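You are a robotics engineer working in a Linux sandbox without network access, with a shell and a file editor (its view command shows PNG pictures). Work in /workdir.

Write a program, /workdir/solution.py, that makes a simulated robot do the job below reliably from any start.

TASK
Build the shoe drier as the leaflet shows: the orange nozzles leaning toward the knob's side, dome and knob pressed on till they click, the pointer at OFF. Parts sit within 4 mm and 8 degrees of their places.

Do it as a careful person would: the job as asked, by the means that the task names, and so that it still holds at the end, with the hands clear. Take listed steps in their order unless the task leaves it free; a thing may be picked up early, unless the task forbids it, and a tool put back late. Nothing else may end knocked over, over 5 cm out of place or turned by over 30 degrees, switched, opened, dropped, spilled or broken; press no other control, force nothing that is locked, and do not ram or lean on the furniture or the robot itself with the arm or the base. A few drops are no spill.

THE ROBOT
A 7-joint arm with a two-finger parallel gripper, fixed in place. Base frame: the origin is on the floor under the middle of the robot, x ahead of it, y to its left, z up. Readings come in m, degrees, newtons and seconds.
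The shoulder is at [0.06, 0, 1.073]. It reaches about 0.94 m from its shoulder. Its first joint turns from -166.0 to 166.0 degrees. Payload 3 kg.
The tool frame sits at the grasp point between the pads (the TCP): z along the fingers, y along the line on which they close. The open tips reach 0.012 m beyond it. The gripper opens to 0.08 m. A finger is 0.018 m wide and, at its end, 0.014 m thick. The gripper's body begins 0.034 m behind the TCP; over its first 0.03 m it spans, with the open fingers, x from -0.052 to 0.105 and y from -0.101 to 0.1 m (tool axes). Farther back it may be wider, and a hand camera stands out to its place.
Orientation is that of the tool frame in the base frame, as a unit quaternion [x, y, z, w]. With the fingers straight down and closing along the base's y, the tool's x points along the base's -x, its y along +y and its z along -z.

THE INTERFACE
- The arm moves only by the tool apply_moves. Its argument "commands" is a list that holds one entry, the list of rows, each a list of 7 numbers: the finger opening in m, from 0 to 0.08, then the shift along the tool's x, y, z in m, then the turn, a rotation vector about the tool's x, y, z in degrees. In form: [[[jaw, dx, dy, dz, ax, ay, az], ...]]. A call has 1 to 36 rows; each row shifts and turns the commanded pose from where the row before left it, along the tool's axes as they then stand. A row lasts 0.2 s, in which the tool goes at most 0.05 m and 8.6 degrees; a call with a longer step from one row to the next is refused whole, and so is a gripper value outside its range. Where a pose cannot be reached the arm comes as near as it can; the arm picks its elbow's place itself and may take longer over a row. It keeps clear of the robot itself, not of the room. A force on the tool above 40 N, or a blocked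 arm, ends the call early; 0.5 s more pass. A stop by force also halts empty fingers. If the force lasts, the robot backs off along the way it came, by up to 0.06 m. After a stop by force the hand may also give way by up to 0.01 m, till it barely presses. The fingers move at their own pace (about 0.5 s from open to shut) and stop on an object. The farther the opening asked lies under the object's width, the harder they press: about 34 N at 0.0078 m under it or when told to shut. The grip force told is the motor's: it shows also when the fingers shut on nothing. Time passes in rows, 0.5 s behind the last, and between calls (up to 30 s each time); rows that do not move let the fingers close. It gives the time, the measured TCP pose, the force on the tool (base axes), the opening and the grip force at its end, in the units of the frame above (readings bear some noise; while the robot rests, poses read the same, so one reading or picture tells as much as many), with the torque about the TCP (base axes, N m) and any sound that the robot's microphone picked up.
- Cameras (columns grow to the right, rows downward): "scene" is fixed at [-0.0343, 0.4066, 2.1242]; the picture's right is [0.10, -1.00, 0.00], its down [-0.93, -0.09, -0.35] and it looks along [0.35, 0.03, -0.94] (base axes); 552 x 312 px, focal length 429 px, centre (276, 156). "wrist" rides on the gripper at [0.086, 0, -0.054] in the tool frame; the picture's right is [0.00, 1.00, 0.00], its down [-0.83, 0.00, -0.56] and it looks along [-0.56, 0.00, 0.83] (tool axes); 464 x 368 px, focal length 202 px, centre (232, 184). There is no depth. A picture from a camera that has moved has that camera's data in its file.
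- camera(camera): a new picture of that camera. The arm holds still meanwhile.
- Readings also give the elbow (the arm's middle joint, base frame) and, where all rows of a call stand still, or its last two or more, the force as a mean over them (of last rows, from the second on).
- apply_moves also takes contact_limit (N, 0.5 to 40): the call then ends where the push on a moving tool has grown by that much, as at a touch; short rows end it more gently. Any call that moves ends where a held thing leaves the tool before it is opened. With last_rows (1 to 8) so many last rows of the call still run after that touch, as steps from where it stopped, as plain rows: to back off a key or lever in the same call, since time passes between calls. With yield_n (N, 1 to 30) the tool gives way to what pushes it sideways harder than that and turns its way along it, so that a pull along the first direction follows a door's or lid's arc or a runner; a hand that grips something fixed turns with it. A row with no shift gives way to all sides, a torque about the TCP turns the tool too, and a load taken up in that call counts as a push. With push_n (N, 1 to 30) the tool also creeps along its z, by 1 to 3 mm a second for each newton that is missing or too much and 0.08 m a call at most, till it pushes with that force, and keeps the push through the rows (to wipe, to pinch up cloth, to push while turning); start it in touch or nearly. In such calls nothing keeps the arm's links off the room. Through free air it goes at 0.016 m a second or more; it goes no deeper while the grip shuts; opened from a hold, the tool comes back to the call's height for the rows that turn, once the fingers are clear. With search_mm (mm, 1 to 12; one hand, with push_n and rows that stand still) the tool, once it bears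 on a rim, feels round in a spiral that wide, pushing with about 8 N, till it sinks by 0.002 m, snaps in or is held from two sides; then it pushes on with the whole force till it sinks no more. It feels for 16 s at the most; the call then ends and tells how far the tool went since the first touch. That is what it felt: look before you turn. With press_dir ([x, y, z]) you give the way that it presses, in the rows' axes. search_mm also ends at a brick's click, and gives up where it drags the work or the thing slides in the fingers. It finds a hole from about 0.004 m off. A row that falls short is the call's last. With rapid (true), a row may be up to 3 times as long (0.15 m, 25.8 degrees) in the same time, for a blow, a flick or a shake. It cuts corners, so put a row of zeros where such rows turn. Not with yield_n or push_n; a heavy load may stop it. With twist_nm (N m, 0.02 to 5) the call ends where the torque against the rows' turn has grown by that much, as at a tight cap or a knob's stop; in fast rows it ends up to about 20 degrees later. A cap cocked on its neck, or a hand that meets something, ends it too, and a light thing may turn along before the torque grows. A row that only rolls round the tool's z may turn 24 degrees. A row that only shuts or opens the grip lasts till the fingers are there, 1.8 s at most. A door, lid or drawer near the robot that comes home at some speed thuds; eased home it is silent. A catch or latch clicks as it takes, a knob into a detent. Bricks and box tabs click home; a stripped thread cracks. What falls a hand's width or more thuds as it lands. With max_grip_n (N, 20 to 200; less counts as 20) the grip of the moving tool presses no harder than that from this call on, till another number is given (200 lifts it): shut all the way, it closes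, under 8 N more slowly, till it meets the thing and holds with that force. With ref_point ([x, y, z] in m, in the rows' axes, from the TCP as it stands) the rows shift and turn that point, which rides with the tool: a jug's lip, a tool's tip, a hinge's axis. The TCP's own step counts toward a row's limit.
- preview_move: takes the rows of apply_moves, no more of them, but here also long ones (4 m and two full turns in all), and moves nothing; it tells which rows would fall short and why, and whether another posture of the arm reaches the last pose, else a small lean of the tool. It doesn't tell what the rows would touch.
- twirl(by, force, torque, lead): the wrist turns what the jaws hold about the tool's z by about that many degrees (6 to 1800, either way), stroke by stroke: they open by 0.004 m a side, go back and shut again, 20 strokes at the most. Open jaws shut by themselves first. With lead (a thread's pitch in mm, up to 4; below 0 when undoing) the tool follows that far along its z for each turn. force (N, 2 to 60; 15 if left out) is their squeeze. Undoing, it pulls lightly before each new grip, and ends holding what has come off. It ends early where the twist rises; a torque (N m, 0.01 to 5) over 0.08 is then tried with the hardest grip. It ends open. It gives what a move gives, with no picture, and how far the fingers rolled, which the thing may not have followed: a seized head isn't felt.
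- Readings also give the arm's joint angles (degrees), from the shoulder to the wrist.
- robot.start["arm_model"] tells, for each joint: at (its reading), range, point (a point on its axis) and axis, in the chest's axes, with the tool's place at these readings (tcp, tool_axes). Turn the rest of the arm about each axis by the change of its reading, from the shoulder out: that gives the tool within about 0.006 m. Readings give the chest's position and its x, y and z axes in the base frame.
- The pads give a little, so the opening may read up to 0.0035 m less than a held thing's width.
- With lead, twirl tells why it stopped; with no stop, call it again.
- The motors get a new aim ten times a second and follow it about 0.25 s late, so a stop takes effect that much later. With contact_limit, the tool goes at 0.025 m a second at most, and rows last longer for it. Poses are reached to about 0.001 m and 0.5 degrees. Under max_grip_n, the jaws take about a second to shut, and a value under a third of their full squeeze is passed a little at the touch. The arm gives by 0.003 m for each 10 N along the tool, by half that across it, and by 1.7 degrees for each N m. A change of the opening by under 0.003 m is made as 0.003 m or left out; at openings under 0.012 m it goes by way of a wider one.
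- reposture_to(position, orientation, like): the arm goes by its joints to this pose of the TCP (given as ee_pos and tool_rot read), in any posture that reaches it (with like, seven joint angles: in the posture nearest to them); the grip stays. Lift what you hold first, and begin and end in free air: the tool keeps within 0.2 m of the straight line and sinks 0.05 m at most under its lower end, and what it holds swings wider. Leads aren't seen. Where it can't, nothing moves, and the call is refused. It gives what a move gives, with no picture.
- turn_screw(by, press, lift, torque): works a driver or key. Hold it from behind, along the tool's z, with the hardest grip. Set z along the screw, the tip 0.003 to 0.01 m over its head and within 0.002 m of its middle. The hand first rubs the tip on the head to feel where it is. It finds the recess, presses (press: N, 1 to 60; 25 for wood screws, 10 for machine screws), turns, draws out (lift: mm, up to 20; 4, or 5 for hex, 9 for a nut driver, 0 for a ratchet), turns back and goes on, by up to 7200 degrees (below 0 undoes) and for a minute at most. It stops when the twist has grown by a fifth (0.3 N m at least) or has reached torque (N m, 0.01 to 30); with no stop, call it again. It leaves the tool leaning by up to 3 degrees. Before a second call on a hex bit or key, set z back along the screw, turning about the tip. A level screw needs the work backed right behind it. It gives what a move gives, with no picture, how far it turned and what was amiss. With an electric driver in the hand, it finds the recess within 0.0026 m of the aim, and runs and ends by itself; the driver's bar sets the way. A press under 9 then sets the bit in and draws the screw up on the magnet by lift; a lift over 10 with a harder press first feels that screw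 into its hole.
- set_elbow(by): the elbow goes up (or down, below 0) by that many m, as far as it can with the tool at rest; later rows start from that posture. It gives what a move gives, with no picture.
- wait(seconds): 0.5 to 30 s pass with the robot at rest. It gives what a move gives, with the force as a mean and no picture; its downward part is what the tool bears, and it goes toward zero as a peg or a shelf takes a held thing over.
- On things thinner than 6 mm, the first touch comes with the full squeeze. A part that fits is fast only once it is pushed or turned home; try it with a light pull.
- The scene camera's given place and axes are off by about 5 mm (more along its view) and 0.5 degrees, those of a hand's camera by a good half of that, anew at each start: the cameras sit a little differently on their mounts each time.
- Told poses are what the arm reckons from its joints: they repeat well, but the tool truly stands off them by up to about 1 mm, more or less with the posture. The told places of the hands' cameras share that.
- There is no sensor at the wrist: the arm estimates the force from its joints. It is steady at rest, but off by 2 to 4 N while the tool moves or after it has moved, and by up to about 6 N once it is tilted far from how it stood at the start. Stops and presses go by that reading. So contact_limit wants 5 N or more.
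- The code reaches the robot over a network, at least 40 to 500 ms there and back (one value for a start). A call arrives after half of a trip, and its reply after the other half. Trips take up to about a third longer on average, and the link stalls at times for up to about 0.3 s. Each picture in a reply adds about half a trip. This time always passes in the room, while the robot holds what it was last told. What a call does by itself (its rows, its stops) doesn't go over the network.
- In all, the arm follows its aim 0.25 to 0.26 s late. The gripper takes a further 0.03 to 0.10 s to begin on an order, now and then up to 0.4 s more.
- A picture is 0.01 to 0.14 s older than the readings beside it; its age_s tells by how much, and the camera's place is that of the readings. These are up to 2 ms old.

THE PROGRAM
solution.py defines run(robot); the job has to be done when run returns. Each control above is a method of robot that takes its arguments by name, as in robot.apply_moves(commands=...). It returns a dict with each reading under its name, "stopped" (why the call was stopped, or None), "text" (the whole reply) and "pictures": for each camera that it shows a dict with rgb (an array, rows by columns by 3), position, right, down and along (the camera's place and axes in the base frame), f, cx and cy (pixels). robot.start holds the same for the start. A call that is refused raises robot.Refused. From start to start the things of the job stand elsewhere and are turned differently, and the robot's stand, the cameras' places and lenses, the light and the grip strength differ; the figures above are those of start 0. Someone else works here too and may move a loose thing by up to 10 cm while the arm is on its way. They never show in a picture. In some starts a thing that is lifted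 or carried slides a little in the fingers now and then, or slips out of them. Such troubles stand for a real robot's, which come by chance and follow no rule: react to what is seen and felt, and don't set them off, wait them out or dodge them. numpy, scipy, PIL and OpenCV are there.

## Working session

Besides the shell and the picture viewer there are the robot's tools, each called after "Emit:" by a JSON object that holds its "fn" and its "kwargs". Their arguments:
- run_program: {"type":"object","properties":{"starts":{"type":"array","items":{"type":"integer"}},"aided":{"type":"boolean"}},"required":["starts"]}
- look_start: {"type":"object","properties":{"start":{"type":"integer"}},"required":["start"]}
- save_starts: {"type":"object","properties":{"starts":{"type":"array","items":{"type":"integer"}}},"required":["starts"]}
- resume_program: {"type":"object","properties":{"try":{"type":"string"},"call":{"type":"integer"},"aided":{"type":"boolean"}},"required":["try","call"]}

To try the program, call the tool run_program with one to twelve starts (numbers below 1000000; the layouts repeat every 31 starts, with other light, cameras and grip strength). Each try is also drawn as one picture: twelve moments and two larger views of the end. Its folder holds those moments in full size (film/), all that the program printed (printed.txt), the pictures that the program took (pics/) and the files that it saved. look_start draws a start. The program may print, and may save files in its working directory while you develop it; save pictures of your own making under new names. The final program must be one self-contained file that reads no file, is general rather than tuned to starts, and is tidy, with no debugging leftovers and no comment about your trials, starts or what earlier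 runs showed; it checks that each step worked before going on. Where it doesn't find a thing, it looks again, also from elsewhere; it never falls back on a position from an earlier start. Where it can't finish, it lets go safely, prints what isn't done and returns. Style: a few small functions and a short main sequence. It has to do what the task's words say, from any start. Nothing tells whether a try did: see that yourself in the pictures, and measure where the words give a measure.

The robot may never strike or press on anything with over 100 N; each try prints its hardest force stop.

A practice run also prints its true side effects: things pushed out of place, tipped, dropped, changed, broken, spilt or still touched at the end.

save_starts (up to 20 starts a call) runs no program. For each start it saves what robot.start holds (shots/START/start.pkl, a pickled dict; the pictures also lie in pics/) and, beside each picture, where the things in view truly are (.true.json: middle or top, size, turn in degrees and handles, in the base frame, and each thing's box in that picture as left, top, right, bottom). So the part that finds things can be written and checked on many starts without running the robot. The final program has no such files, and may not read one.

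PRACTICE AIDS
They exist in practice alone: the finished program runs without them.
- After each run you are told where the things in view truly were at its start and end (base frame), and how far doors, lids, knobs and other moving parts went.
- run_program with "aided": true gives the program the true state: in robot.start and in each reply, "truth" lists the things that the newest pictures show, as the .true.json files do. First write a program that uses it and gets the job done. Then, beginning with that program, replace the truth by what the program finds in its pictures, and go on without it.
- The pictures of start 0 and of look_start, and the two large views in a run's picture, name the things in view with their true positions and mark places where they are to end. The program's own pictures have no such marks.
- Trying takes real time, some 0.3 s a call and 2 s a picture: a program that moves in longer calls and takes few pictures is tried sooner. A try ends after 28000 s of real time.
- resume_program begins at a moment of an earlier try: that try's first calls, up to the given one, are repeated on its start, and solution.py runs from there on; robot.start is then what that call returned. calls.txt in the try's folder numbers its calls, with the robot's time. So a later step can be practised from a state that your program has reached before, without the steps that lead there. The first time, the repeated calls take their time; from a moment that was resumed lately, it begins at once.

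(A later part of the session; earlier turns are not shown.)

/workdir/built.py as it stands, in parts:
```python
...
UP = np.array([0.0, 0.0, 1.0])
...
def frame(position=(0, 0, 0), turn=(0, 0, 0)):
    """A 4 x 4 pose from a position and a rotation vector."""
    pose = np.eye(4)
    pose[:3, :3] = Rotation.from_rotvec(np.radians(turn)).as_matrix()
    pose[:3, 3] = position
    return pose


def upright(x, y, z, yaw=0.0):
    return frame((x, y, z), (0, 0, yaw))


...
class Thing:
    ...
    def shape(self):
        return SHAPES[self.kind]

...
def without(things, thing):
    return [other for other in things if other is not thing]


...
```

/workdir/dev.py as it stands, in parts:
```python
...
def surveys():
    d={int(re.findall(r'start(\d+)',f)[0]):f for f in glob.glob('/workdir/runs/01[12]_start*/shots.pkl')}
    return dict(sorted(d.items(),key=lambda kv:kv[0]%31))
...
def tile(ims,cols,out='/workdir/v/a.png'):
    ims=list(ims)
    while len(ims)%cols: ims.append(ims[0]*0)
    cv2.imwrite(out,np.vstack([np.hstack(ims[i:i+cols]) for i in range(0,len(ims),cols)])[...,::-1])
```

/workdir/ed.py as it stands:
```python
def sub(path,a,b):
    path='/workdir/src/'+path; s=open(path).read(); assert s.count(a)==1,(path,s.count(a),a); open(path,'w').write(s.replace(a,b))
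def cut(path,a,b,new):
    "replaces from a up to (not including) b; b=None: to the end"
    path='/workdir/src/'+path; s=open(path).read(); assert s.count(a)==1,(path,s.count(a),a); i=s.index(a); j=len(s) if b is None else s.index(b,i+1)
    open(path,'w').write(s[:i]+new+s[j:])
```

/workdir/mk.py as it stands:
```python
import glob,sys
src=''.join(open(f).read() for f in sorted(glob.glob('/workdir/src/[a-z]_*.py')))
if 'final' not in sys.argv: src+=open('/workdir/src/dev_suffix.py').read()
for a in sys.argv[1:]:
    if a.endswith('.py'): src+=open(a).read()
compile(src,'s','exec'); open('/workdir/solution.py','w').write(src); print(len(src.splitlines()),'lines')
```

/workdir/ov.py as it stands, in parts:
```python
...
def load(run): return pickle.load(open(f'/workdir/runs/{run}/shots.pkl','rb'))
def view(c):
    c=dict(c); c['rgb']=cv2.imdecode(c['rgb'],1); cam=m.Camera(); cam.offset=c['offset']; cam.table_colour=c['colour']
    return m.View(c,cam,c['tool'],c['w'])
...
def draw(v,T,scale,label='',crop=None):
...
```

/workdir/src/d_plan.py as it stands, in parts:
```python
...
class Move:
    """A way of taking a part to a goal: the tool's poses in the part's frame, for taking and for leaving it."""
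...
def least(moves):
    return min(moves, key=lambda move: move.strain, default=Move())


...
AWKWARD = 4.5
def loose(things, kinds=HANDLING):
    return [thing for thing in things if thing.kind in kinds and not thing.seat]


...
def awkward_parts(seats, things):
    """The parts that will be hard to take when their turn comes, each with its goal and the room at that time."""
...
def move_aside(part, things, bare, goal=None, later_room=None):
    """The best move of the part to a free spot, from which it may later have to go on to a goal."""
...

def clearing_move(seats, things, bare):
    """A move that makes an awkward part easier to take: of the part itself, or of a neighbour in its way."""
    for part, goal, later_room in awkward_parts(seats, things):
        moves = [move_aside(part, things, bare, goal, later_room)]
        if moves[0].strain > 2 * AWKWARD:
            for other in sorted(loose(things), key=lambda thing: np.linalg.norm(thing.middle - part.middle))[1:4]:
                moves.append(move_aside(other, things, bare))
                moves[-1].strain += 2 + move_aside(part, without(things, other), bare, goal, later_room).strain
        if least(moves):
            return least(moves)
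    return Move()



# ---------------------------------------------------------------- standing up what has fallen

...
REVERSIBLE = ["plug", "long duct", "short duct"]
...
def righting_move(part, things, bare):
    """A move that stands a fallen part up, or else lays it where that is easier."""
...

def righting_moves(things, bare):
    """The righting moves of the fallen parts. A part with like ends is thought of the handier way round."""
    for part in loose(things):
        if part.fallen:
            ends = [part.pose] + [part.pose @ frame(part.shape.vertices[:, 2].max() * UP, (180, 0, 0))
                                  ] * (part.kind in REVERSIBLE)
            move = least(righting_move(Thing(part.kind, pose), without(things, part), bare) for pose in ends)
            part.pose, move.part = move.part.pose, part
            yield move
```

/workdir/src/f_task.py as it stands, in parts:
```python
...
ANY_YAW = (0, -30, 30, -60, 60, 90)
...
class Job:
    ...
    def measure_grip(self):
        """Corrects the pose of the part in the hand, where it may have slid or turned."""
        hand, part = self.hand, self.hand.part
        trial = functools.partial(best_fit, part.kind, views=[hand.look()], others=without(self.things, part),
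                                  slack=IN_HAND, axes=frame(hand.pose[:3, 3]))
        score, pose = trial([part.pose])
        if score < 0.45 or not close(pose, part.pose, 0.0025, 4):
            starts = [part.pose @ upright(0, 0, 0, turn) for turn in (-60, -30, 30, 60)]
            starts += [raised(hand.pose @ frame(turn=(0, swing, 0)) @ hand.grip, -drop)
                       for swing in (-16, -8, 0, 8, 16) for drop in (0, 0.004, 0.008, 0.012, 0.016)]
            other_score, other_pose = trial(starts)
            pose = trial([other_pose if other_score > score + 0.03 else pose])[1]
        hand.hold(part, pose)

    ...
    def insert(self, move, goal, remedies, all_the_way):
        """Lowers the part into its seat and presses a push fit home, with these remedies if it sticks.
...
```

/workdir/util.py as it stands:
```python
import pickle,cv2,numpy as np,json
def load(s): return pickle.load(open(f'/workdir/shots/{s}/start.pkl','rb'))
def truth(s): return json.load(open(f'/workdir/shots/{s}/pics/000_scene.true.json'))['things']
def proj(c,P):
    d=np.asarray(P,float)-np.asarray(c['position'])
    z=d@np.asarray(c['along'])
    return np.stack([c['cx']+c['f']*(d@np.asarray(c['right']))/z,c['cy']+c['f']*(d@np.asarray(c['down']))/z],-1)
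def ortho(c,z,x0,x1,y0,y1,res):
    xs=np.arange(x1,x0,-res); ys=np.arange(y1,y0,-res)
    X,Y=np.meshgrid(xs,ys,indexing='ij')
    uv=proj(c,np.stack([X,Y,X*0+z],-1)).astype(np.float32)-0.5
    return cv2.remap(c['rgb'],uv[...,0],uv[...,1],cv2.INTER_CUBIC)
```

View /workdir/v/a.png

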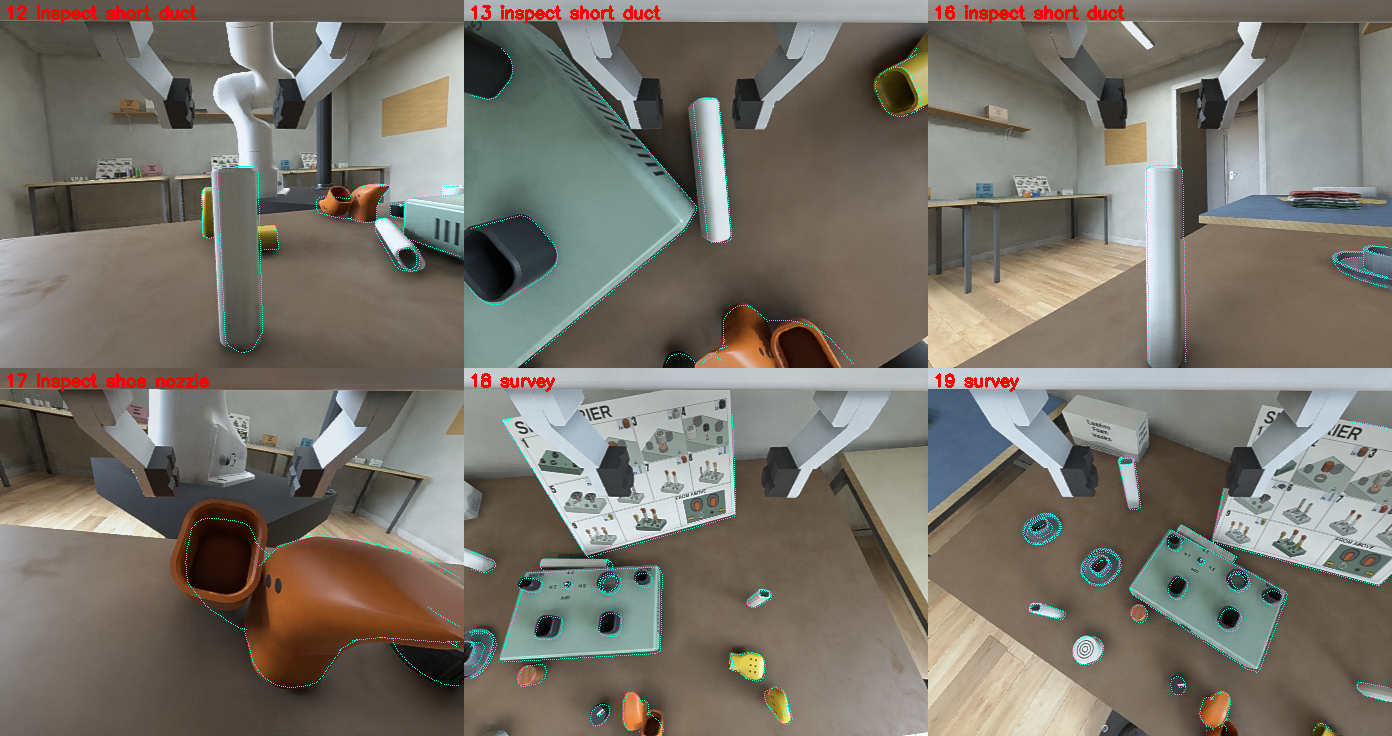

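```bash
cd /workdir && export OMP_NUM_THREADS=1 OPENBLAS_NUM_THREADS=1 && python - <<'E'
from ed import *
sub('f_task.py','''            starts = [part.pose @ upright(0, 0, 0, turn) for turn in (-60, -30, 30, 60)]
''','''            across_flats = abs(hand.grip[1, :2]).max() > 0.97
            starts = [] if across_flats else [part.pose @ upright(0, 0, 0, turn) for turn in ANY_YAW]
''')
E
python - <<'E'
import sys; sys.path.insert(0,'/workdir')
from dev import *
d=surveys(); print(d.keys())
for k in list(d)[:3]:
    S=pickle.load(open(d[k],'rb')); print(len(S),S[0].keys(),[ (np.round(s['tool'][:3,3],2).tolist()) for s in S])
E
ls runs | tr '\n' ' '
```

```text
dict_keys([31, 1, 33, 3, 35, 5, 6, 38, 8, 9, 41, 11, 12, 13, 14, 15, 16, 17, 18, 19, 20, 21])
002_start1 004_start12 006_start1 007_start26 008_start26 009_start26 010_start26 011_start1 011_start11 011_start3 011_start31 011_start33 011_start35 011_start38 011_start41 011_start5 011_start6 011_start8 011_start9 012_start12 012_start13 012_start14 012_start15 012_start16 012_start17 012_start18 012_start19 012_start20 012_start21 013_start17 013_start9 014_start0 014_start11 014_start12 014_start17 014_start2 014_start23 014_start27 014_start29 015_start11 016_start11 017_start11 017_start12 017_start17 017_start2 017_start23 017_start29 018_start12 019_start12 020_start10 020_start16 020_start20 020_start7 021_start16 Traceback (most recent call last):
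  File "<stdin>", line 5, in <module>
KeyError: 'tool'
```

```bash
cd /workdir && export OMP_NUM_THREADS=1 OPENBLAS_NUM_THREADS=1 && python - <<'E'
from ed import *
cut('d_plan.py','def clearing_move(','# ---------------------------------------------------------------- standing up','''def neighbour_moves(part, things, bare, plan):
    """Moves that set one of the part's neighbours aside, with the strain of what is then planned for the part."""
    others = [other for other in loose(without(things, part)) if not other.fallen]
    for other in sorted(others, key=lambda thing: np.linalg.norm(thing.middle - part.middle))[:3]:
        move = move_aside(other, things, bare)
        yield replace(move, strain=move.strain + 2 + plan(part, without(things, other), bare).strain)


def clearing_move(seats, things, bare):
    """A move that makes an awkward part easier to take: of the part itself, or of a neighbour in its way."""
    for part, goal, later_room in awkward_parts(seats, things):
        plan = functools.partial(move_aside, goal=goal, later_room=later_room)
        move = plan(part, things, bare)
        if move.strain > 2 * AWKWARD:
            move = least([move, *neighbour_moves(part, things, bare, plan)])
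        if move:
            return move
    return Move()


''')
cut('d_plan.py','def righting_moves(',None,'''def righting_moves(things, bare):
    """A move for each fallen part, or for a neighbour in its way. Of like ends, the handier counts as the top."""
    for part in loose(things):
        if part.fallen:
            ends = [part.pose]
            if part.kind in REVERSIBLE:
                ends.append(part.pose @ frame(part.shape.vertices[:, 2].max() * UP, (180, 0, 0)))
            move = least(righting_move(Thing(part.kind, pose), without(things, part), bare) for pose in ends)
            part.pose, move.part = move.part.pose, part
            yield move or least(neighbour_moves(part, things, bare, righting_move))
''')
E
python mk.py && python t_plan2.py 2 17 29 4
```

```text
1541 lines
2 n15 [long duct 12 w26] [collar 10/30 w50] [short duct 6 w24] short duct:6 glove nozzle:3 t26
17 n15 t9
29 n14 [long duct 17/48 w36] t11
4 n15 [long duct 6/33 w26] t11
```

Emit:
{"fn": "run_program", "kwargs": {"starts": [2,29,4,22,24,25,28,30], "aided": true}}

```text
start 2: the program ran to its end; ended at 713 s after 410 calls; force stops 0; side effects: none; picture: runs/022_start2/film.png
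truly, at the start (base frame, m): drier base middle [0.493, 0.55, 0.779], turned 57.0 degrees; cedar plug middle [0.29, 0.432, 0.755], turned 58.0 degrees; drip collar middle [0.32, 0.834, 0.751], turned 98.0 degrees; long air duct middle [0.284, 0.64, 0.82], turned -98.0 degrees; shoe nozzle middle [0.392, 0.324, 0.771], turned -159.0 degrees; short air duct middle [0.661, 0.333, 0.79], turned -15.0 degrees; glove nozzle middle [0.544, 0.32, 0.775], turned -51.0 degrees; drip collar middle [0.088, 0.703, 0.751], turned -36.0 degrees; long air duct middle [0.384, 0.684, 0.82], turned -158.0 degrees; shoe nozzle middle [0.601, 0.404, 0.771], turned 108.0 degrees; short air duct middle [0.694, 0.524, 0.79], turned -48.0 degrees; glove nozzle middle [0.64, 0.269, 0.775], turned -104.0 degrees; vent dome middle [0.21, 0.559, 0.758], turned -95.0 degrees; timer knob middle [0.491, 0.25, 0.75], turned 108.0 degrees
truly, at the end (base frame, m): drier base middle [0.493, 0.55, 0.779], turned 57.0 degrees; drip collar middle [0.497, 0.619, 0.806], turned 58.0 degrees; long air duct middle [0.497, 0.619, 0.875], turned -121.0 degrees; shoe nozzle middle [0.442, 0.512, 0.964], turned 57.0 degrees; glove nozzle middle [0.604, 0.621, 0.912], turned 56.0 degrees; drip collar middle [0.432, 0.518, 0.806], turned -122.0 degrees; long air duct middle [0.432, 0.518, 0.875], turned -122.0 degrees; shoe nozzle middle [0.507, 0.613, 0.964], turned 57.0 degrees; short air duct middle [0.475, 0.419, 0.845], turned -123.0 degrees; glove nozzle middle [0.475, 0.419, 0.912], turned -123.0 degrees; vent dome middle [0.513, 0.484, 0.814], turned -34.0 degrees; timer knob middle [0.561, 0.56, 0.807], turned 58.0 degrees
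The shoe drier is built.

start 29: the program ran to its end; ended at 635 s after 391 calls; force stops 0; side effects: none; picture: runs/022_start29/film.png
truly, at the start (base frame, m): drier base middle [0.457, 0.477, 0.779], turned -39.0 degrees; cedar plug middle [0.557, 0.635, 0.755], turned 99.0 degrees; drip collar middle [0.215, 0.586, 0.751], turned 9.0 degrees; long air duct middle [0.501, 0.684, 0.82], turned -180.0 degrees; shoe nozzle middle [0.655, 0.269, 0.771], turned 172.0 degrees; short air duct middle [0.766, 0.386, 0.79], turned -23.0 degrees; glove nozzle middle [0.611, 0.205, 0.775], turned 166.0 degrees; drip collar middle [0.09, 0.693, 0.751], turned -108.0 degrees; long air duct middle [0.453, 0.831, 0.82], turned 169.0 degrees; shoe nozzle middle [0.682, 0.091, 0.771], turned 106.0 degrees; short air duct middle [0.769, 0.264, 0.79], turned -85.0 degrees; glove nozzle middle [0.552, 0.097, 0.775], turned 170.0 degrees; vent dome middle [0.368, 0.341, 0.758], turned -121.0 degrees; timer knob middle [0.483, 0.235, 0.75], turned 14.0 degrees
truly, at the end (base frame, m): drier base middle [0.456, 0.476, 0.779], turned -39.0 degrees; drip collar middle [0.525, 0.465, 0.806], turned -38.0 degrees; long air duct middle [0.524, 0.465, 0.875], turned 141.0 degrees; shoe nozzle middle [0.517, 0.456, 0.964], turned -39.0 degrees; short air duct middle [0.515, 0.359, 0.845], turned 140.0 degrees; glove nozzle middle [0.515, 0.359, 0.912], turned 140.0 degrees; drip collar middle [0.431, 0.541, 0.806], turned -38.0 degrees; long air duct middle [0.431, 0.541, 0.875], turned 141.0 degrees; shoe nozzle middle [0.423, 0.532, 0.964], turned -40.0 degrees; glove nozzle middle [0.329, 0.509, 0.912], turned 140.0 degrees; vent dome middle [0.389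, 0.464, 0.814], turned 21.0 degrees; timer knob middle [0.459, 0.408, 0.807], turned -38.0 degrees
The shoe drier is built.

start 4: the program ran to its end; ended at 958 s after 423 calls; force stops 0; side effects: none; picture: runs/022_start4/film.png
truly, at the start (base frame, m): drier base middle [0.456, 0.499, 0.779], turned -134.0 degrees; cedar plug middle [0.478, 0.212, 0.755], turned 100.0 degrees; drip collar middle [0.269, 0.555, 0.751], turned 121.0 degrees; long air duct middle [0.363, 0.844, 0.82], turned 163.0 degrees; shoe nozzle middle [0.53, 0.339, 0.771], turned 88.0 degrees; short air duct middle [0.584, 0.297, 0.79], turned -63.0 degrees; glove nozzle middle [0.556, 0.164, 0.775], turned 15.0 degrees; drip collar middle [0.206, 0.753, 0.751], turned -42.0 degrees; long air duct middle [0.375, 0.642, 0.82], turned -43.0 degrees; shoe nozzle middle [0.629, 0.251, 0.771], turned -58.0 degrees; short air duct middle [0.754, 0.206, 0.79], turned -39.0 degrees; glove nozzle middle [0.598, 0.109, 0.775], turned -10.0 degrees; vent dome middle [0.154, 0.499, 0.758], turned 167.0 degrees; timer knob middle [0.388, 0.279, 0.75], turned -23.0 degrees
truly, at the end (base frame, m): drier base middle [0.504, 0.503, 0.779], turned -130.0 degrees; cedar plug middle [0.509, 0.526, 0.81], turned -108.0 degrees; drip collar middle [0.269, 0.555, 0.751], turned 121.0 degrees; long air duct middle [0.363, 0.844, 0.82], turned 163.0 degrees; shoe nozzle middle [0.53, 0.339, 0.771], turned 88.0 degrees; short air duct middle [0.584, 0.297, 0.79], turned -63.0 degrees; glove nozzle middle [0.556, 0.164, 0.775], turned 15.0 degrees; drip collar middle [0.206, 0.753, 0.751], turned -42.0 degrees; long air duct middle [0.375, 0.642, 0.82], turned -43.0 degrees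; shoe nozzle middle [0.629, 0.251, 0.771], turned -58.0 degrees; short air duct middle [0.754, 0.206, 0.79], turned -39.0 degrees; glove nozzle middle [0.598, 0.109, 0.775], turned -10.0 degrees; vent dome middle [0.154, 0.499, 0.758], turned 167.0 degrees; timer knob middle [0.388, 0.279, 0.75], turned -23.0 degrees
Trouble: the plug slipped out of the fingers
Trouble: the plug is not where it was
Trouble: the plug slipped out of the fingers
Trouble: no plug was found that can be taken
Trouble: no plug was found that can be taken
Trouble: no plug was found that can be taken
Trouble: no plug was found that can be taken
Trouble: no plug was found that can be taken
Trouble: no plug was found that can be taken
Trouble: no plug was found that can be taken
Trouble: no plug was found that can be taken
Trouble: no plug was found that can be taken
Not mounted: plug, dome, knob, collar, collar, long duct, long duct, shoe nozzle, shoe nozzle, short duct, short duct, glove nozzle, glove nozzle

start 22: the program ran to its end; ended at 655 s after 412 calls; force stops 0; side effects: none; picture: runs/022_start22/film.png
truly, at the start (base frame, m): drier base middle [0.535, 0.398, 0.779], turned -138.0 degrees; cedar plug middle [0.269, 0.396, 0.755], turned -76.0 degrees; drip collar middle [0.419, 0.566, 0.751], turned -131.0 degrees; long air duct middle [0.427, 0.738, 0.82], turned -72.0 degrees; shoe nozzle middle [0.674, 0.207, 0.771], turned -75.0 degrees; short air duct middle [0.778, 0.355, 0.79], turned -66.0 degrees; glove nozzle middle [0.635, 0.125, 0.775], turned -109.0 degrees; drip collar middle [0.143, 0.724, 0.751], turned 26.0 degrees; long air duct middle [0.293, 0.652, 0.82], turned -123.0 degrees; shoe nozzle middle [0.781, 0.114, 0.771],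 turned -61.0 degrees; short air duct middle [0.742, 0.264, 0.79], turned -81.0 degrees; glove nozzle middle [0.543, 0.103, 0.775], turned -92.0 degrees; vent dome middle [0.34, 0.475, 0.758], turned 7.0 degrees; timer knob middle [0.39, 0.257, 0.75], turned 175.0 degrees
truly, at the end (base frame, m): drier base middle [0.535, 0.398, 0.779], turned -138.0 degrees; cedar plug middle [0.269, 0.396, 0.755], turned -76.0 degrees; drip collar middle [0.419, 0.566, 0.751], turned -131.0 degrees; long air duct middle [0.427, 0.738, 0.82], turned -72.0 degrees; shoe nozzle middle [0.674, 0.207, 0.771], turned -75.0 degrees; short air duct middle [0.778, 0.355, 0.79], turned -66.0 degrees; glove nozzle middle [0.635, 0.125, 0.775], turned -109.0 degrees; drip collar middle [0.143, 0.724, 0.751], turned 26.0 degrees; long air duct middle [0.293, 0.652, 0.82], turned -123.0 degrees; shoe nozzle middle [0.781, 0.114, 0.771], turned -61.0 degrees; short air duct middle [0.742, 0.264, 0.79], turned -81.0 degrees; glove nozzle middle [0.543, 0.103, 0.775], turned -92.0 degrees; vent dome middle [0.34, 0.475, 0.758], turned 7.0 degrees; timer knob middle [0.39, 0.257, 0.75], turned 175.0 degrees
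Trouble: the drier's base was not found
Trouble: the drier's base was not found
Trouble: the drier's base was not found
Trouble: the drier's base was not found
Trouble: the drier's base was not found
Trouble: the drier's base was not found
Trouble: the drier's base was not found
Trouble: the drier's base was not found
Trouble: the drier's base was not found
Trouble: the drier's base was not found
Trouble: the drier's base was not found
Trouble: the drier's base was not found
Not mounted: plug, dome, knob, collar, collar, long duct, long duct, shoe nozzle, shoe nozzle, short duct, short duct, glove nozzle, glove nozzle

start 24: the program ran to its end; ended at 823 s after 396 calls; force stops 0; side effects: none; picture: runs/022_start24/film.png
truly, at the start (base frame, m): drier base middle [0.551, 0.399, 0.779], turned -47.0 degrees; cedar plug middle [0.374, 0.516, 0.755], turned -50.0 degrees; drip collar middle [0.416, 0.775, 0.751], turned 77.0 degrees; long air duct middle [0.222, 0.488, 0.82], turned 130.0 degrees; shoe nozzle middle [0.712, 0.232, 0.771], turned 129.0 degrees; short air duct middle [0.778, 0.34, 0.79], turned -62.0 degrees; glove nozzle middle [0.679, 0.083, 0.775], turned 22.0 degrees; drip collar middle [0.256, 0.662, 0.751], turned -29.0 degrees; long air duct middle [0.63, 0.536, 0.82], turned -12.0 degrees; shoe nozzle middle [0.81, 0.143, 0.771], turned -77.0 degrees; short air duct middle [0.813, 0.288, 0.79], turned -43.0 degrees; glove nozzle middle [0.842, 0.026, 0.775], turned 104.0 degrees; vent dome middle [0.307, 0.46, 0.758], turned 86.0 degrees; timer knob middle [0.598, 0.146, 0.75], turned -2.0 degrees
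truly, at the end (base frame, m): drier base middle [0.55, 0.398, 0.779], turned -47.0 degrees; drip collar middle [0.616, 0.378, 0.806], turned 135.0 degrees; long air duct middle [0.534, 0.465, 0.875], turned -47.0 degrees; shoe nozzle middle [0.607, 0.37, 0.964], turned -49.0 degrees; glove nozzle middle [0.428, 0.448, 0.912], turned -47.0 degrees; drip collar middle [0.535, 0.465, 0.806], turned 134.0 degrees; long air duct middle [0.616, 0.377, 0.875], turned -49.0 degrees; shoe nozzle middle [0.525, 0.457, 0.964], turned -47.0 degrees; short air duct middle [0.592, 0.273, 0.845], turned 133.0 degrees; glove nozzle middle [0.592, 0.273, 0.912], turned -47.0 degrees; vent dome middle [0.482, 0.395, 0.814], turned -83.0 degrees; timer knob middle [0.543, 0.33, 0.807], turned -46.0 degrees
The shoe drier is built.

start 25: the program ran to its end; ended at 753 s after 369 calls; force stops 1, the hardest at 40 N; side effects: none; picture: runs/022_start25/film.png
truly, at the start (base frame, m): drier base middle [0.469, 0.466, 0.779], turned 123.0 degrees; cedar plug middle [0.235, 0.614, 0.755], turned 146.0 degrees; drip collar middle [0.281, 0.791, 0.751], turned -27.0 degrees; long air duct middle [0.444, 0.809, 0.82], turned 44.0 degrees; shoe nozzle middle [0.629, 0.267, 0.771], turned -127.0 degrees; short air duct middle [0.698, 0.384, 0.79], turned -33.0 degrees; glove nozzle middle [0.415, 0.207, 0.775], turned -71.0 degrees; drip collar middle [0.135, 0.694, 0.751], turned -164.0 degrees; long air duct middle [0.154, 0.542, 0.82], turned -98.0 degrees; shoe nozzle middle [0.657, 0.152, 0.771], turned 48.0 degrees; short air duct middle [0.755, 0.231, 0.79], turned -42.0 degrees; glove nozzle middle [0.513, 0.207, 0.775], turned -168.0 degrees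; vent dome middle [0.213, 0.487, 0.758], turned -33.0 degrees; timer knob middle [0.342, 0.309, 0.75], turned -74.0 degrees
truly, at the end (base frame, m): drier base middle [0.468, 0.465, 0.779], turned 123.0 degrees; drip collar middle [0.406, 0.497, 0.806], turned -57.0 degrees; long air duct middle [0.473, 0.397, 0.875], turned 123.0 degrees; shoe nozzle middle [0.483, 0.403, 0.964], turned 123.0 degrees; glove nozzle middle [0.448, 0.596, 0.912], turned -56.0 degrees; drip collar middle [0.473, 0.397, 0.806], turned -57.0 degrees; long air duct middle [0.406, 0.497, 0.875], turned -57.0 degrees; shoe nozzle middle [0.416, 0.503, 0.964], turned 123.0 degrees; short air duct middle [0.448, 0.596, 0.845], turned -57.0 degrees; glove nozzle middle [0.58, 0.395, 0.912], turned -56.0 degrees; vent dome middle [0.536, 0.456, 0.814], turned 92.0 degrees; timer knob middle [0.487, 0.532, 0.807], turned 125.0 degrees
The shoe drier is built.

start 28: the program ran to its end; ended at 1699 s after 700 calls; force stops 0; side effects: none; picture: runs/022_start28/film.png
truly, at the start (base frame, m): drier base middle [0.667, -0.131, 0.779], turned -1.0 degrees; cedar plug middle [0.519, 0.099, 0.755], turned 149.0 degrees; drip collar middle [0.68, 0.152, 0.751], turned -121.0 degrees; long air duct middle [0.471, 0.19, 0.82], turned 0.0 degrees; shoe nozzle middle [0.491, -0.287, 0.771], turned -28.0 degrees; short air duct middle [0.75, -0.313, 0.79], turned -100.0 degrees; glove nozzle middle [0.444, -0.39, 0.775], turned 84.0 degrees; drip collar middle [0.558, 0.359, 0.751], turned -129.0 degrees; long air duct middle [0.884, 0.167, 0.82], turned 122.0 degrees; shoe nozzle middle [0.534, -0.377, 0.771], turned 77.0 degrees; short air duct middle [0.793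, -0.346, 0.79], turned -118.0 degrees; glove nozzle middle [0.487, -0.476, 0.775], turned -43.0 degrees; vent dome middle [0.537, 0.008, 0.758], turned -95.0 degrees; timer knob middle [0.427, -0.153, 0.75], turned -66.0 degrees
truly, at the end (base frame, m): drier base middle [0.667, -0.131, 0.779], turned -1.0 degrees; drip collar middle [0.728, -0.097, 0.806], turned -1.0 degrees; long air duct middle [0.608, -0.096, 0.875], turned -1.0 degrees; shoe nozzle middle [0.635, -0.44, 0.771], turned -36.0 degrees; short air duct middle [0.75, -0.313, 0.79], turned -100.0 degrees; glove nozzle middle [0.444, -0.39, 0.775], turned 84.0 degrees; drip collar middle [0.608, -0.095, 0.806], turned 0.0 degrees; long air duct middle [0.728, -0.097, 0.875], turned 179.0 degrees; shoe nozzle middle [0.474, -0.29, 0.759], turned 84.0 degrees; short air duct middle [0.793, -0.346, 0.79], turned -118.0 degrees; glove nozzle middle [0.487, -0.476, 0.775], turned -43.0 degrees; vent dome middle [0.622, -0.182, 0.814], turned -37.0 degrees; timer knob middle [0.712, -0.183, 0.807], turned -1.0 degrees
Trouble: the collar is not where it was
Trouble: the shoe nozzle slipped out of the fingers
Trouble: the shoe nozzle is not where it was
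Trouble: the shoe nozzle is not where it was
Trouble: the shoe nozzle is not where it was
Trouble: the shoe nozzle is not where it was
Trouble: the shoe nozzle is not where it was
Trouble: the shoe nozzle is not where it was
Trouble: the shoe nozzle is not where it was
Trouble: the shoe nozzle is not where it was
Trouble: the shoe nozzle is not where it was
Trouble: the shoe nozzle is not where it was
Not mounted: shoe nozzle, shoe nozzle, short duct, short duct, glove nozzle, glove nozzle

start 30: the program ran to its end; ended at 701 s after 403 calls; force stops 1, the hardest at 43 N; side effects: none; picture: runs/022_start30/film.png
truly, at the start (base frame, m): drier base middle [0.371, 0.349, 0.779], turned -47.0 degrees; cedar plug middle [0.199, 0.545, 0.755], turned -128.0 degrees; drip collar middle [0.594, 0.479, 0.751], turned -126.0 degrees; long air duct middle [0.41, 0.648, 0.82], turned -50.0 degrees; shoe nozzle middle [0.585, 0.195, 0.771], turned 36.0 degrees; short air duct middle [0.644, 0.397, 0.79], turned -42.0 degrees; glove nozzle middle [0.487, 0.141, 0.775], turned 98.0 degrees; drip collar middle [0.217, 0.728, 0.751], turned 142.0 degrees; long air duct middle [0.146, 0.582, 0.82], turned 145.0 degrees; shoe nozzle middle [0.644, 0.135, 0.771], turned -122.0 degrees; short air duct middle [0.647, 0.218, 0.79], turned -30.0 degrees; glove nozzle middle [0.547, 0.043, 0.775], turned 121.0 degrees; vent dome middle [0.159, 0.458, 0.758], turned 173.0 degrees; timer knob middle [0.427, 0.096, 0.75], turned -6.0 degrees
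truly, at the end (base frame, m): drier base middle [0.37, 0.348, 0.779], turned -47.0 degrees; drip collar middle [0.436, 0.328, 0.806], turned -47.0 degrees; long air duct middle [0.354, 0.415, 0.875], turned 134.0 degrees; shoe nozzle middle [0.427, 0.319, 0.964], turned -48.0 degrees; short air duct middle [0.411, 0.223, 0.845], turned 133.0 degrees; glove nozzle middle [0.248, 0.399, 0.912], turned 133.0 degrees; drip collar middle [0.355, 0.416, 0.806], turned -47.0 degrees; long air duct middle [0.436, 0.327, 0.875], turned -47.0 degrees; shoe nozzle middle [0.345, 0.407, 0.964], turned -47.0 degrees; short air duct middle [0.248, 0.399, 0.845], turned -46.0 degrees; glove nozzle middle [0.411, 0.223, 0.912], turned -47.0 degrees; vent dome middle [0.301, 0.346, 0.814], turned -11.0 degrees; timer knob middle [0.362, 0.28, 0.807], turned -48.0 degrees
Trouble: the long duct slipped out of the fingers
The shoe drier is built.
```

```bash
cd /workdir && python lg.py 022 14 | cut -c1-220
```

```text
== 022_start2 aside: long duct,collar,short duct
  [743] end 712.9 real 785 cpu 71 None
== 022_start22 aside: 
  [31] !! survey the drier's base was not found
  [68] !! survey the drier's base was not found
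  [105] !! survey the drier's base was not found
  [142] !! survey the drier's base was not found
  [181] !! survey the drier's base was not found
  [218] !! survey the drier's base was not found
  [255] !! survey the drier's base was not found
  [292] !! survey the drier's base was not found
  [329] !! survey the drier's base was not found
  [368] !! survey the drier's base was not found
  [405] !! survey the drier's base was not found
  [442] !! survey the drier's base was not found
  [448] end 654.5 real 420 cpu 25 None
== 022_start24 aside: 
  [231] collar grip d[-0.6, -0.0, -0.7] r[-0.5, -0.8, -2.4] a0.42 MULTI
  [235] collar grip d[0.2, -0.5, -0.3] r[-0.1, -0.2, -1.0] a0.45 MULTI
  [282] long duct > wriggle
  [284] long duct = insert False clicked False d[1.6, 1.0, 24.4] r[-0.1, -0.2, 0.0]
  [297] long duct > wriggle
  [299] long duct = insert False clicked False d[0.0, 1.0, 23.8] r[0.1, 0.1, -0.3]
  [355] long duct > wriggle
  [357] long duct = insert False clicked False d[1.5, 0.9, 23.4] r[0.1, -0.2, -0.2]
  [473] short duct = approach False strain 0.4 lean 4 w 0.0180
  [501] short duct grip d[1.2, -2.4, -0.4] r[-0.4, -0.1, -1.1] a0.73 MULTI
  [634] glove nozzle grip d[1.6, -2.0, -1.3] r[-1.0, -0.6, 1.0] a0.47 MULTI
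  [638] glove nozzle grip d[2.9, -1.6, -4.1] r[-0.1, -0.7, -0.4] a0.45 MULTI
  [650] TRUTH glove nozzle [0.585, 0.281, 0.922] -47.0 tilt 19 d0.020 held
  [653] glove nozzle = sits False d[1.1, -0.4, 13.1] r[0.2, -0.1, 0.0]
  low: 71:fit base 0.36, 652:fit glove nozzle 0.37, 666:fit glove nozzle 0.34, 682:fit glove nozzle 0.25
== 022_start25 aside: long duct
  [513] short duct #279 app t573.4 [756.4, 231.9, 824.7] F[0.1, 0.3, -0.3] w0.018   stopped in row 1: the force on the tool passed its limit at 40 N (the readings are from after the stop); the commanded pose is now the m
  [675] end 753.1 real 773 cpu 53 1, the hardest at 40 N
  low: 71:fit base 0.37
== 022_start28 aside: shoe nozzle,shoe nozzle,shoe nozzle,shoe nozzle
  [168] TRUTH drip collar [0.688, 0.076, 0.751] -121.0 tilt 0 d0.076
  [170] !! inspect the collar is not where it was
  [375] long duct > wriggle
  [377] long duct = insert False clicked False d[1.3, -0.2, 23.4] r[0.2, -0.3, -0.3]
  [390] long duct > wriggle
  [392] long duct = insert False clicked False d[0.6, -0.4, 23.1] r[0.3, 0.2, -0.1]
  [405] long duct > wriggle
  [407] long duct > search
  [436] shoe nozzle #247 rep t512.9 [581.1, -254.5, 1031.2] F[1.1, 4.0, -0.2] w0.0  thud the held thing left the tool; the commanded pose is now the measured one [-25.7, 7.6, -0.5, 115.0, 0.2, 57.3, 20.0]
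  [437] !! mount the shoe nozzle slipped out of the fingers
  [446] TRUTH shoe nozzle [0.488, -0.295, 0.771] -29.0 tilt 0 d0.009
  [447] TRUTH shoe nozzle [0.501, -0.238, 0.766] 80.0 tilt 143 d0.050
  [548] shoe nozzle = approach True strain 53.2 lean -10 w 0.0361 FALLEN
  [563] TRUTH shoe nozzle [0.531, -0.316, 0.811] 86.0 tilt 144 d0.062 held
  low: 169:settle collar 0.07, 588:settle shoe nozzle 0.24, 644:settle shoe nozzle 0.36, 665:settle shoe nozzle 0.33, 676:settle shoe nozzle 0.24, 732:settle shoe nozzle 0.13, 788:settle shoe nozzle 0.15, 844:settle shoe
== 022_start29 aside: long duct
  [129] knob = approach False strain 0.5 lean 4 w 0.0288
  [280] REFUSED reposture_to it found no way there; nothing moved [ 71.  48.   1.  79.  32.  38. -68.] [64.0, 67.0, 1.9, 52.4, 7.8, 13.1, -191.4]
  [286] long duct grip d[0.2, -1.1, 0.2] r[-0.4, -0.0, -7.5] a0.29 MULTI
  [372] long duct > wriggle
  [374] long duct = insert False clicked False d[1.5, 1.8, 23.1] r[0.6, -0.6, 0.0]
  [387] long duct > wriggle
  [389] long duct = insert False clicked False d[0.9, 2.0, 23.6] r[0.3, -0.2, -0.1]
  [402] long duct > wriggle
  [719] end 634.7 real 756 cpu 63 None
  low: 286:grip 0.29
== 022_start30 aside: 
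  [68] plug > wriggle
  [70] plug #52 app t108.2 [301.9, 346.2, 823.1] F[-2.4, -3.6, 3.5] w0.0348 {'contact_limit': 28}  stopped in row 9: the force on the tool passed its limit at 43 N (the readings are from after the stop); the commanded po
  [273] !! take the long duct slipped out of the fingers
  [390] long duct > wriggle
  [392] long duct = insert False clicked False d[1.1, 1.4, 23.5] r[0.5, -0.3, -0.2]
  [661] glove nozzle grip d[0.4, -0.2, -4.6] r[0.6, 0.6, -0.5] a0.59 MULTI
  [723] end 700.9 real 761 cpu 69 1, the hardest at 43 N
== 022_start4 aside: plug
  [52] plug #42 rep t92.5 [486.4, 242.4, 878.8] F[0.8, -0.8, -0.2] w0.0  thud the held thing left the tool; the commanded pose is now the measured one [26.5, 10.7, 2.9, 136.1, -0.3, 37.6, -1.2]
  [53] !! mount the plug slipped out of the fingers
  [62] TRUTH cedar plug [0.457, 0.239, 0.758] 62.0 tilt 90 d0.034
  [96] plug = approach True strain 8.9 lean 35 w 0.0350 FALLEN
  [111] TRUTH cedar plug [0.46, 0.262, 0.807] 133.0 tilt 150 d0.054 held
  [119] TRUTH cedar plug [0.458, 0.242, 0.755] 117.0 tilt 180 d0.004 held
  [121] !! inspect the plug is not where it was
  [178] !! mount the plug slipped out of the fingers
  [187] TRUTH drier base [0.504, 0.503, 0.779] -130.0 tilt 0 d0.048
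  [188] TRUTH cedar plug [0.509, 0.526, 0.81] -108.0 tilt 180 d0.269
  [216] !! next_move no plug was found that can be taken
  [254] !! next_move no plug was found that can be taken
  [290] !! next_move no plug was found that can be taken
  [326] !! next_move no plug was found that can be taken
  low: 120:settle plug 0.20
```

```bash
cd /workdir && export OMP_NUM_THREADS=1 && python ov.py 022_start22 -1,-2,-4,-5,-7,-8 1 3 2>&1 | tail -3; python - <<'E'
import sys; sys.path.insert(0,'/workdir')
from ov import *
S=load('022_start22'); tile([draw(view(S[i]),[],1,str(i)) for i in (1,2,4,5,7,8)],3); print(S[9]['colour'])
E
```

```text
[ 5.3182826   0.03769803 -0.06709146]
```

View /workdir/v/a.png

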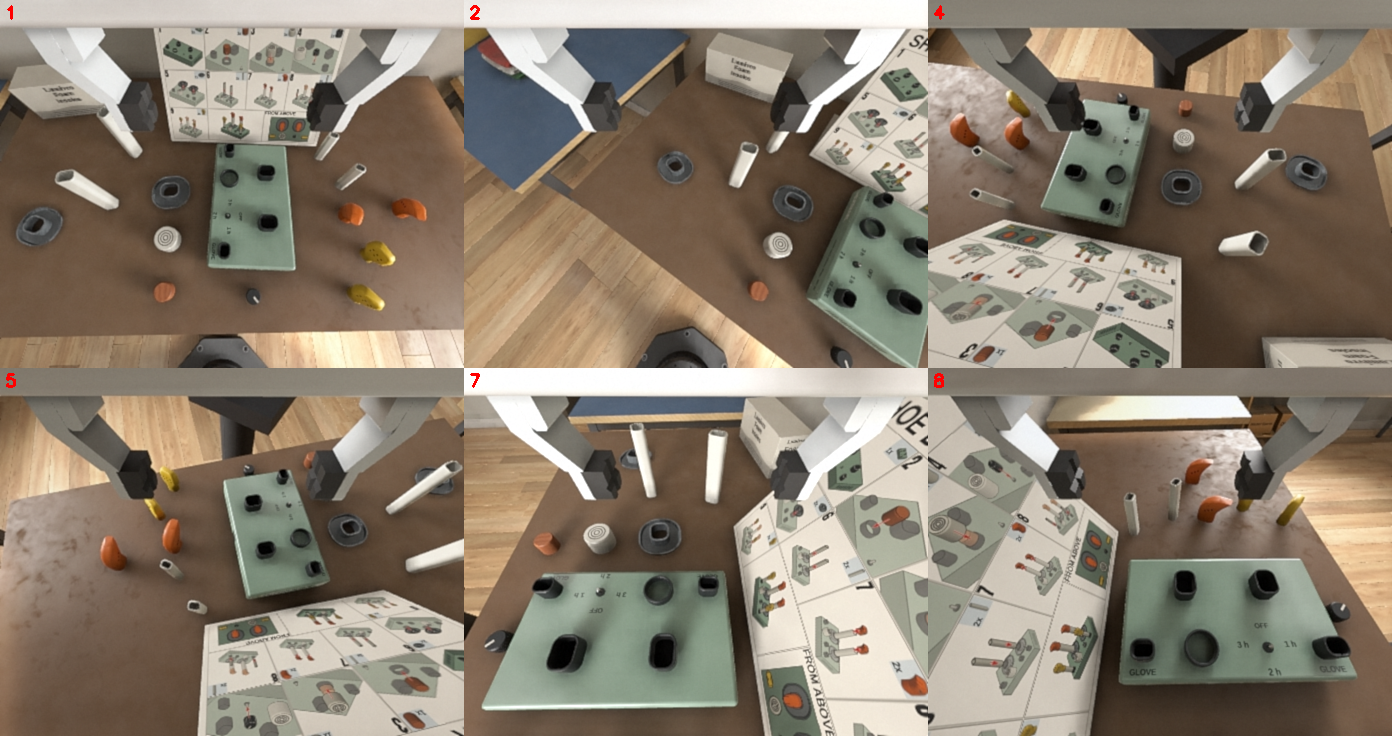

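```bash
cd /workdir && sed -n '262,320p' runs/022_start24/log.txt | cut -c1-170; echo; sed -n '358,412p' runs/022_start29/log.txt | cut -c1-170
```

```text
   #147 shot 35
     settle long duct a0.59 d[0.1, 0.2, -0.8] r[-0.0, 0.0, -0.1]
   #148 app t307.3 [223.9, 487.8, 883.2] F[-0.7, -0.3, 1.3] w0.0418      
   #149 app t308.8 [223.9, 487.7, 883.2] F[-1.3, -0.1, 1.6] w0.0263      
   #150 app t310.9 [224.0, 487.9, 928.3] F[-1.1, -0.2, 0.4] w0.0263      
> mount long duct
   #151 app t312.7 [224.0, 487.2, 993.2] F[-2.1, 1.7, -0.7] w0.0263      
   #152 rep t317.2 [535.2, 464.6, 993.0] F[0.1, 0.2, 0.1] w0.0263    [45.7, 24.4, -1.6, 96.5, 0.9, 59.4, 0.6]  
   #153 app t318.5 [535.2, 464.6, 993.7] F[-2.6, 1.7, 1.1] w0.0263      
   #154 shot 36
     fit base d[0.5, 0.4, -0.3] r[0.0, -0.1, -0.1] a0.75
 > line_up long duct
     fit base d[0.0, 0.0, -0.3] r[0.0, -0.1, 0.0] a0.75
     grip d[0.4, -0.8, -0.4] r[-0.3, -0.1, 1.2] a0.69 
   #155 app t321.5 [534.3, 464.2, 967.4] F[-1.1, 0.8, 0.7] w0.0263 {'contact_limit': 7}     
   #156 shot 37
     fit base d[-0.2, -0.2, -0.4] r[-0.0, -0.0, 0.0] a0.76
     grip d[-0.1, -0.0, 0.4] r[0.0, 0.1, 0.6] a0.70 
   #157 app t323.4 [534.7, 465.5, 967.7] F[-0.8, 1.2, 1.3] w0.0259 {'contact_limit': 7}     
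 > insert long duct
   #158 app t325.3 [534.9, 465.4, 962.0] F[-0.9, -1.0, 1.7] w0.0259 {'contact_limit': 7}  CL   
  > wriggle 
   #159 app t332.6 [535.8, 466.2, 962.1] F[0.2, -1.1, 10.3] w0.0259 {'push_n': 9}     
  = insert False clicked False d[1.6, 1.0, 24.4] r[-0.1, -0.2, 0.0]
   #160 app t334.1 [534.6, 465.7, 962.6] F[-0.1, -0.3, 0.1] w0.0259 {'contact_limit': 7}     
 > line_up long duct
   #161 shot 38
     fit base d[0.3, 0.1, -0.2] r[0.0, -0.1, 0.0] a0.77
     grip d[-0.2, 0.0, -0.0] r[0.1, 0.1, 0.8] a0.71 
   #162 app t336.0 [535.4, 464.7, 967.9] F[-2.3, 1.1, -0.5] w0.0259 {'contact_limit': 7}     
   #163 shot 39
     fit base d[-0.0, -0.3, -0.2] r[-0.0, -0.1, -0.0] a0.77
     grip d[-0.3, -0.2, -0.1] r[-0.0, 0.0, -0.0] a0.71 
   #164 app t337.8 [535.4, 464.8, 967.9] F[-2.3, 0.9, -0.5] w0.0259 {'contact_limit': 7}     
 > insert long duct
   #165 app t339.7 [535.3, 464.7, 961.6] F[-1.0, -0.7, 1.4] w0.0259 {'contact_limit': 7}  CL   
  > wriggle 
   #166 app t347.1 [535.5, 465.6, 961.8] F[-0.7, -0.1, 7.5] w0.0259 {'push_n': 9}     
  = insert False clicked False d[0.0, 1.0, 23.8] r[0.1, 0.1, -0.3]
   #167 app t348.4 [534.6, 465.3, 962.6] F[-1.1, 1.1, -0.2] w0.0259 {'contact_limit': 7}     
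 > line_up long duct
   #168 shot 40
     fit base d[-0.2, 0.2, -0.1] r[0.0, -0.1, 0.0] a0.77
     grip d[-0.0, 0.0, 0.2] r[-0.0, 0.1, -0.4] a0.70 
   #169 app t350.2 [536.1, 464.4, 967.8] F[-1.4, 1.3, 0.1] w0.0259 {'contact_limit': 7}     
   #170 shot 41
     fit base d[0.2, 0.2, -0.4] r[0.0, -0.1, 0.0] a0.76
     grip d[-0.1, 0.3, -0.2] r[-0.0, -0.0, 0.0] a0.71 
   #171 app t352.1 [534.1, 465.6, 967.6] F[-1.9, 1.8, 0.5] w0.0259 {'contact_limit': 7}     
 > insert long duct
   #172 app t354.1 [534.1, 464.7, 957.2] F[-3.2, 1.2, -1.4] w0.0259 {'contact_limit': 7}  CL   
  = insert True clicked False d[-1.5, -0.6, 19.3] r[-0.2, 0.1, 0.3]
   #173 app t355.8 [535.0, 465.5, 958.3] F[-1.1, -0.4, 0.9] w0.0422      
 > sits long duct
   #174 shot 42
     fit base d[-0.3, -0.2, -0.2] r[0.0, -0.1, -0.0] a0.76
     fit long duct d[-0.5, -0.5, -0.4] r[-0.0, -0.0, 0.2] a0.69
  = sits True d[0.0, 0.0, 0.0] r[0.0, 0.0, -0.0]
   #175 app t358.9 [535.1, 464.9, 1003.2] F[-1.0, 0.9, 0.0] w0.0422      

   #203 rep t335.3 [533.0, 590.9, 1002.0] F[-1.0, 0.7, -0.9] w0.026    [49.1, 36.9, 2.3, 77.4, 1.5, 57.3, -20.8]  
   #204 rep t336.9 [524.9, 464.1, 993.0] F[-0.6, 1.7, -1.7] w0.026    [46.9, 18.8, -2.2, 107.6, 2.0, 44.8, -7.6]  
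   #205 app t337.8 [525.0, 465.2, 993.1] F[-0.5, 1.0, -1.9] w0.026      
   #206 shot 46
     fit base d[0.2, 0.3, -0.0] r[0.1, -0.0, -0.0] a0.81
 > line_up long duct
     fit base d[-0.0, -0.0, -0.0] r[0.1, -0.0, 0.0] a0.81
     grip d[-0.6, -1.5, -0.2] r[-0.3, 0.4, -0.4] a0.78 
   #207 app t339.9 [524.5, 465.6, 968.6] F[-0.8, -0.4, 0.0] w0.026 {'contact_limit': 7}     
   #208 shot 47
     fit base d[0.1, -0.3, -0.1] r[0.1, -0.1, -0.0] a0.81
     grip d[-0.1, -0.7, -0.0] r[-0.1, -0.0, -0.4] a0.78 
   #209 app t341.0 [524.3, 465.3, 967.4] F[-0.6, -0.2, -0.2] w0.026 {'contact_limit': 7}     
 > insert long duct
   #210 app t342.6 [525.0, 465.6, 961.7] F[1.0, -1.2, 0.3] w0.026 {'contact_limit': 7}  CL   
  > wriggle 
   #211 app t349.6 [524.8, 465.8, 961.5] F[0.3, -0.3, 8.4] w0.026 {'push_n': 9}     
  = insert False clicked False d[1.5, 1.8, 23.1] r[0.6, -0.6, 0.0]
   #212 app t350.5 [524.6, 465.4, 961.3] F[0.5, -0.2, -1.8] w0.026 {'contact_limit': 7}     
 > line_up long duct
   #213 shot 48
     fit base d[-0.4, -0.0, -0.5] r[0.1, -0.0, -0.0] a0.82
     grip d[-0.5, -0.8, -0.2] r[-0.2, 0.1, 0.3] a0.82 
   #214 app t351.7 [524.6, 465.3, 967.8] F[0.4, 0.0, -1.5] w0.026 {'contact_limit': 7}     
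   #215 shot 49
     fit base d[0.4, 0.2, -0.1] r[0.1, -0.0, 0.0] a0.81
     grip d[0.3, 0.4, 0.6] r[0.1, -0.0, 0.0] a0.78 
   #216 app t352.7 [524.7, 465.5, 967.7] F[0.5, 0.0, -0.8] w0.026 {'contact_limit': 7}     
 > insert long duct
   #217 app t354.2 [524.8, 465.9, 961.5] F[0.2, -0.3, 0.9] w0.026 {'contact_limit': 7}  CL   
  > wriggle 
   #218 app t361.2 [525.3, 466.8, 961.6] F[-1.5, -0.1, 9.5] w0.026 {'push_n': 9}     
  = insert False clicked False d[0.9, 2.0, 23.6] r[0.3, -0.2, -0.1]
   #219 app t362.4 [524.7, 465.6, 960.7] F[-0.8, 0.1, -0.2] w0.026 {'contact_limit': 7}     
 > line_up long duct
   #220 shot 50
     fit base d[0.1, 0.0, 0.0] r[0.1, -0.1, -0.0] a0.81
     grip d[-0.9, -1.5, 0.2] r[-0.6, 0.3, 0.2] a0.83 
   #221 app t363.5 [525.0, 466.3, 968.8] F[0.1, -0.7, -1.2] w0.026 {'contact_limit': 7}     
   #222 shot 51
     fit base d[-0.4, -0.2, -0.2] r[0.1, -0.0, -0.0] a0.81
     grip d[0.2, 0.2, -0.1] r[0.0, -0.0, -0.1] a0.76 
   #223 app t364.6 [525.0, 465.3, 967.5] F[-0.2, -0.1, -0.8] w0.026 {'contact_limit': 7}     
 > insert long duct
   #224 app t366.1 [524.8, 465.4, 960.8] F[-0.7, -1.7, -0.5] w0.026 {'contact_limit': 7}  CL   
  > wriggle 
   #225 app t373.2 [525.4, 465.4, 937.4] F[-1.9, 0.2, 8.7] w0.026 {'push_n': 9}     
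  = insert True clicked False d[2.1, 1.6, -0.5] r[0.6, -0.5, -0.3]
   #226 app t374.9 [525.6, 465.2, 937.3] F[-1.1, 0.7, -1.5] w0.042      
 > sits long duct
   #227 shot 52
     fit base d[0.3, 0.3, 0.3] r[0.0, -0.1, -0.1] a0.79
     fit long duct d[-1.1, -1.6, -0.7] r[-0.3, 0.2, 0.3] a0.76
  = sits True d[0.0, 0.0, 0.0] r[0.0, 0.0, -0.0]
   #228 app t376.9 [525.2, 465.3, 977.1] F[-0.4, -0.4, -1.8] w0.042      
```

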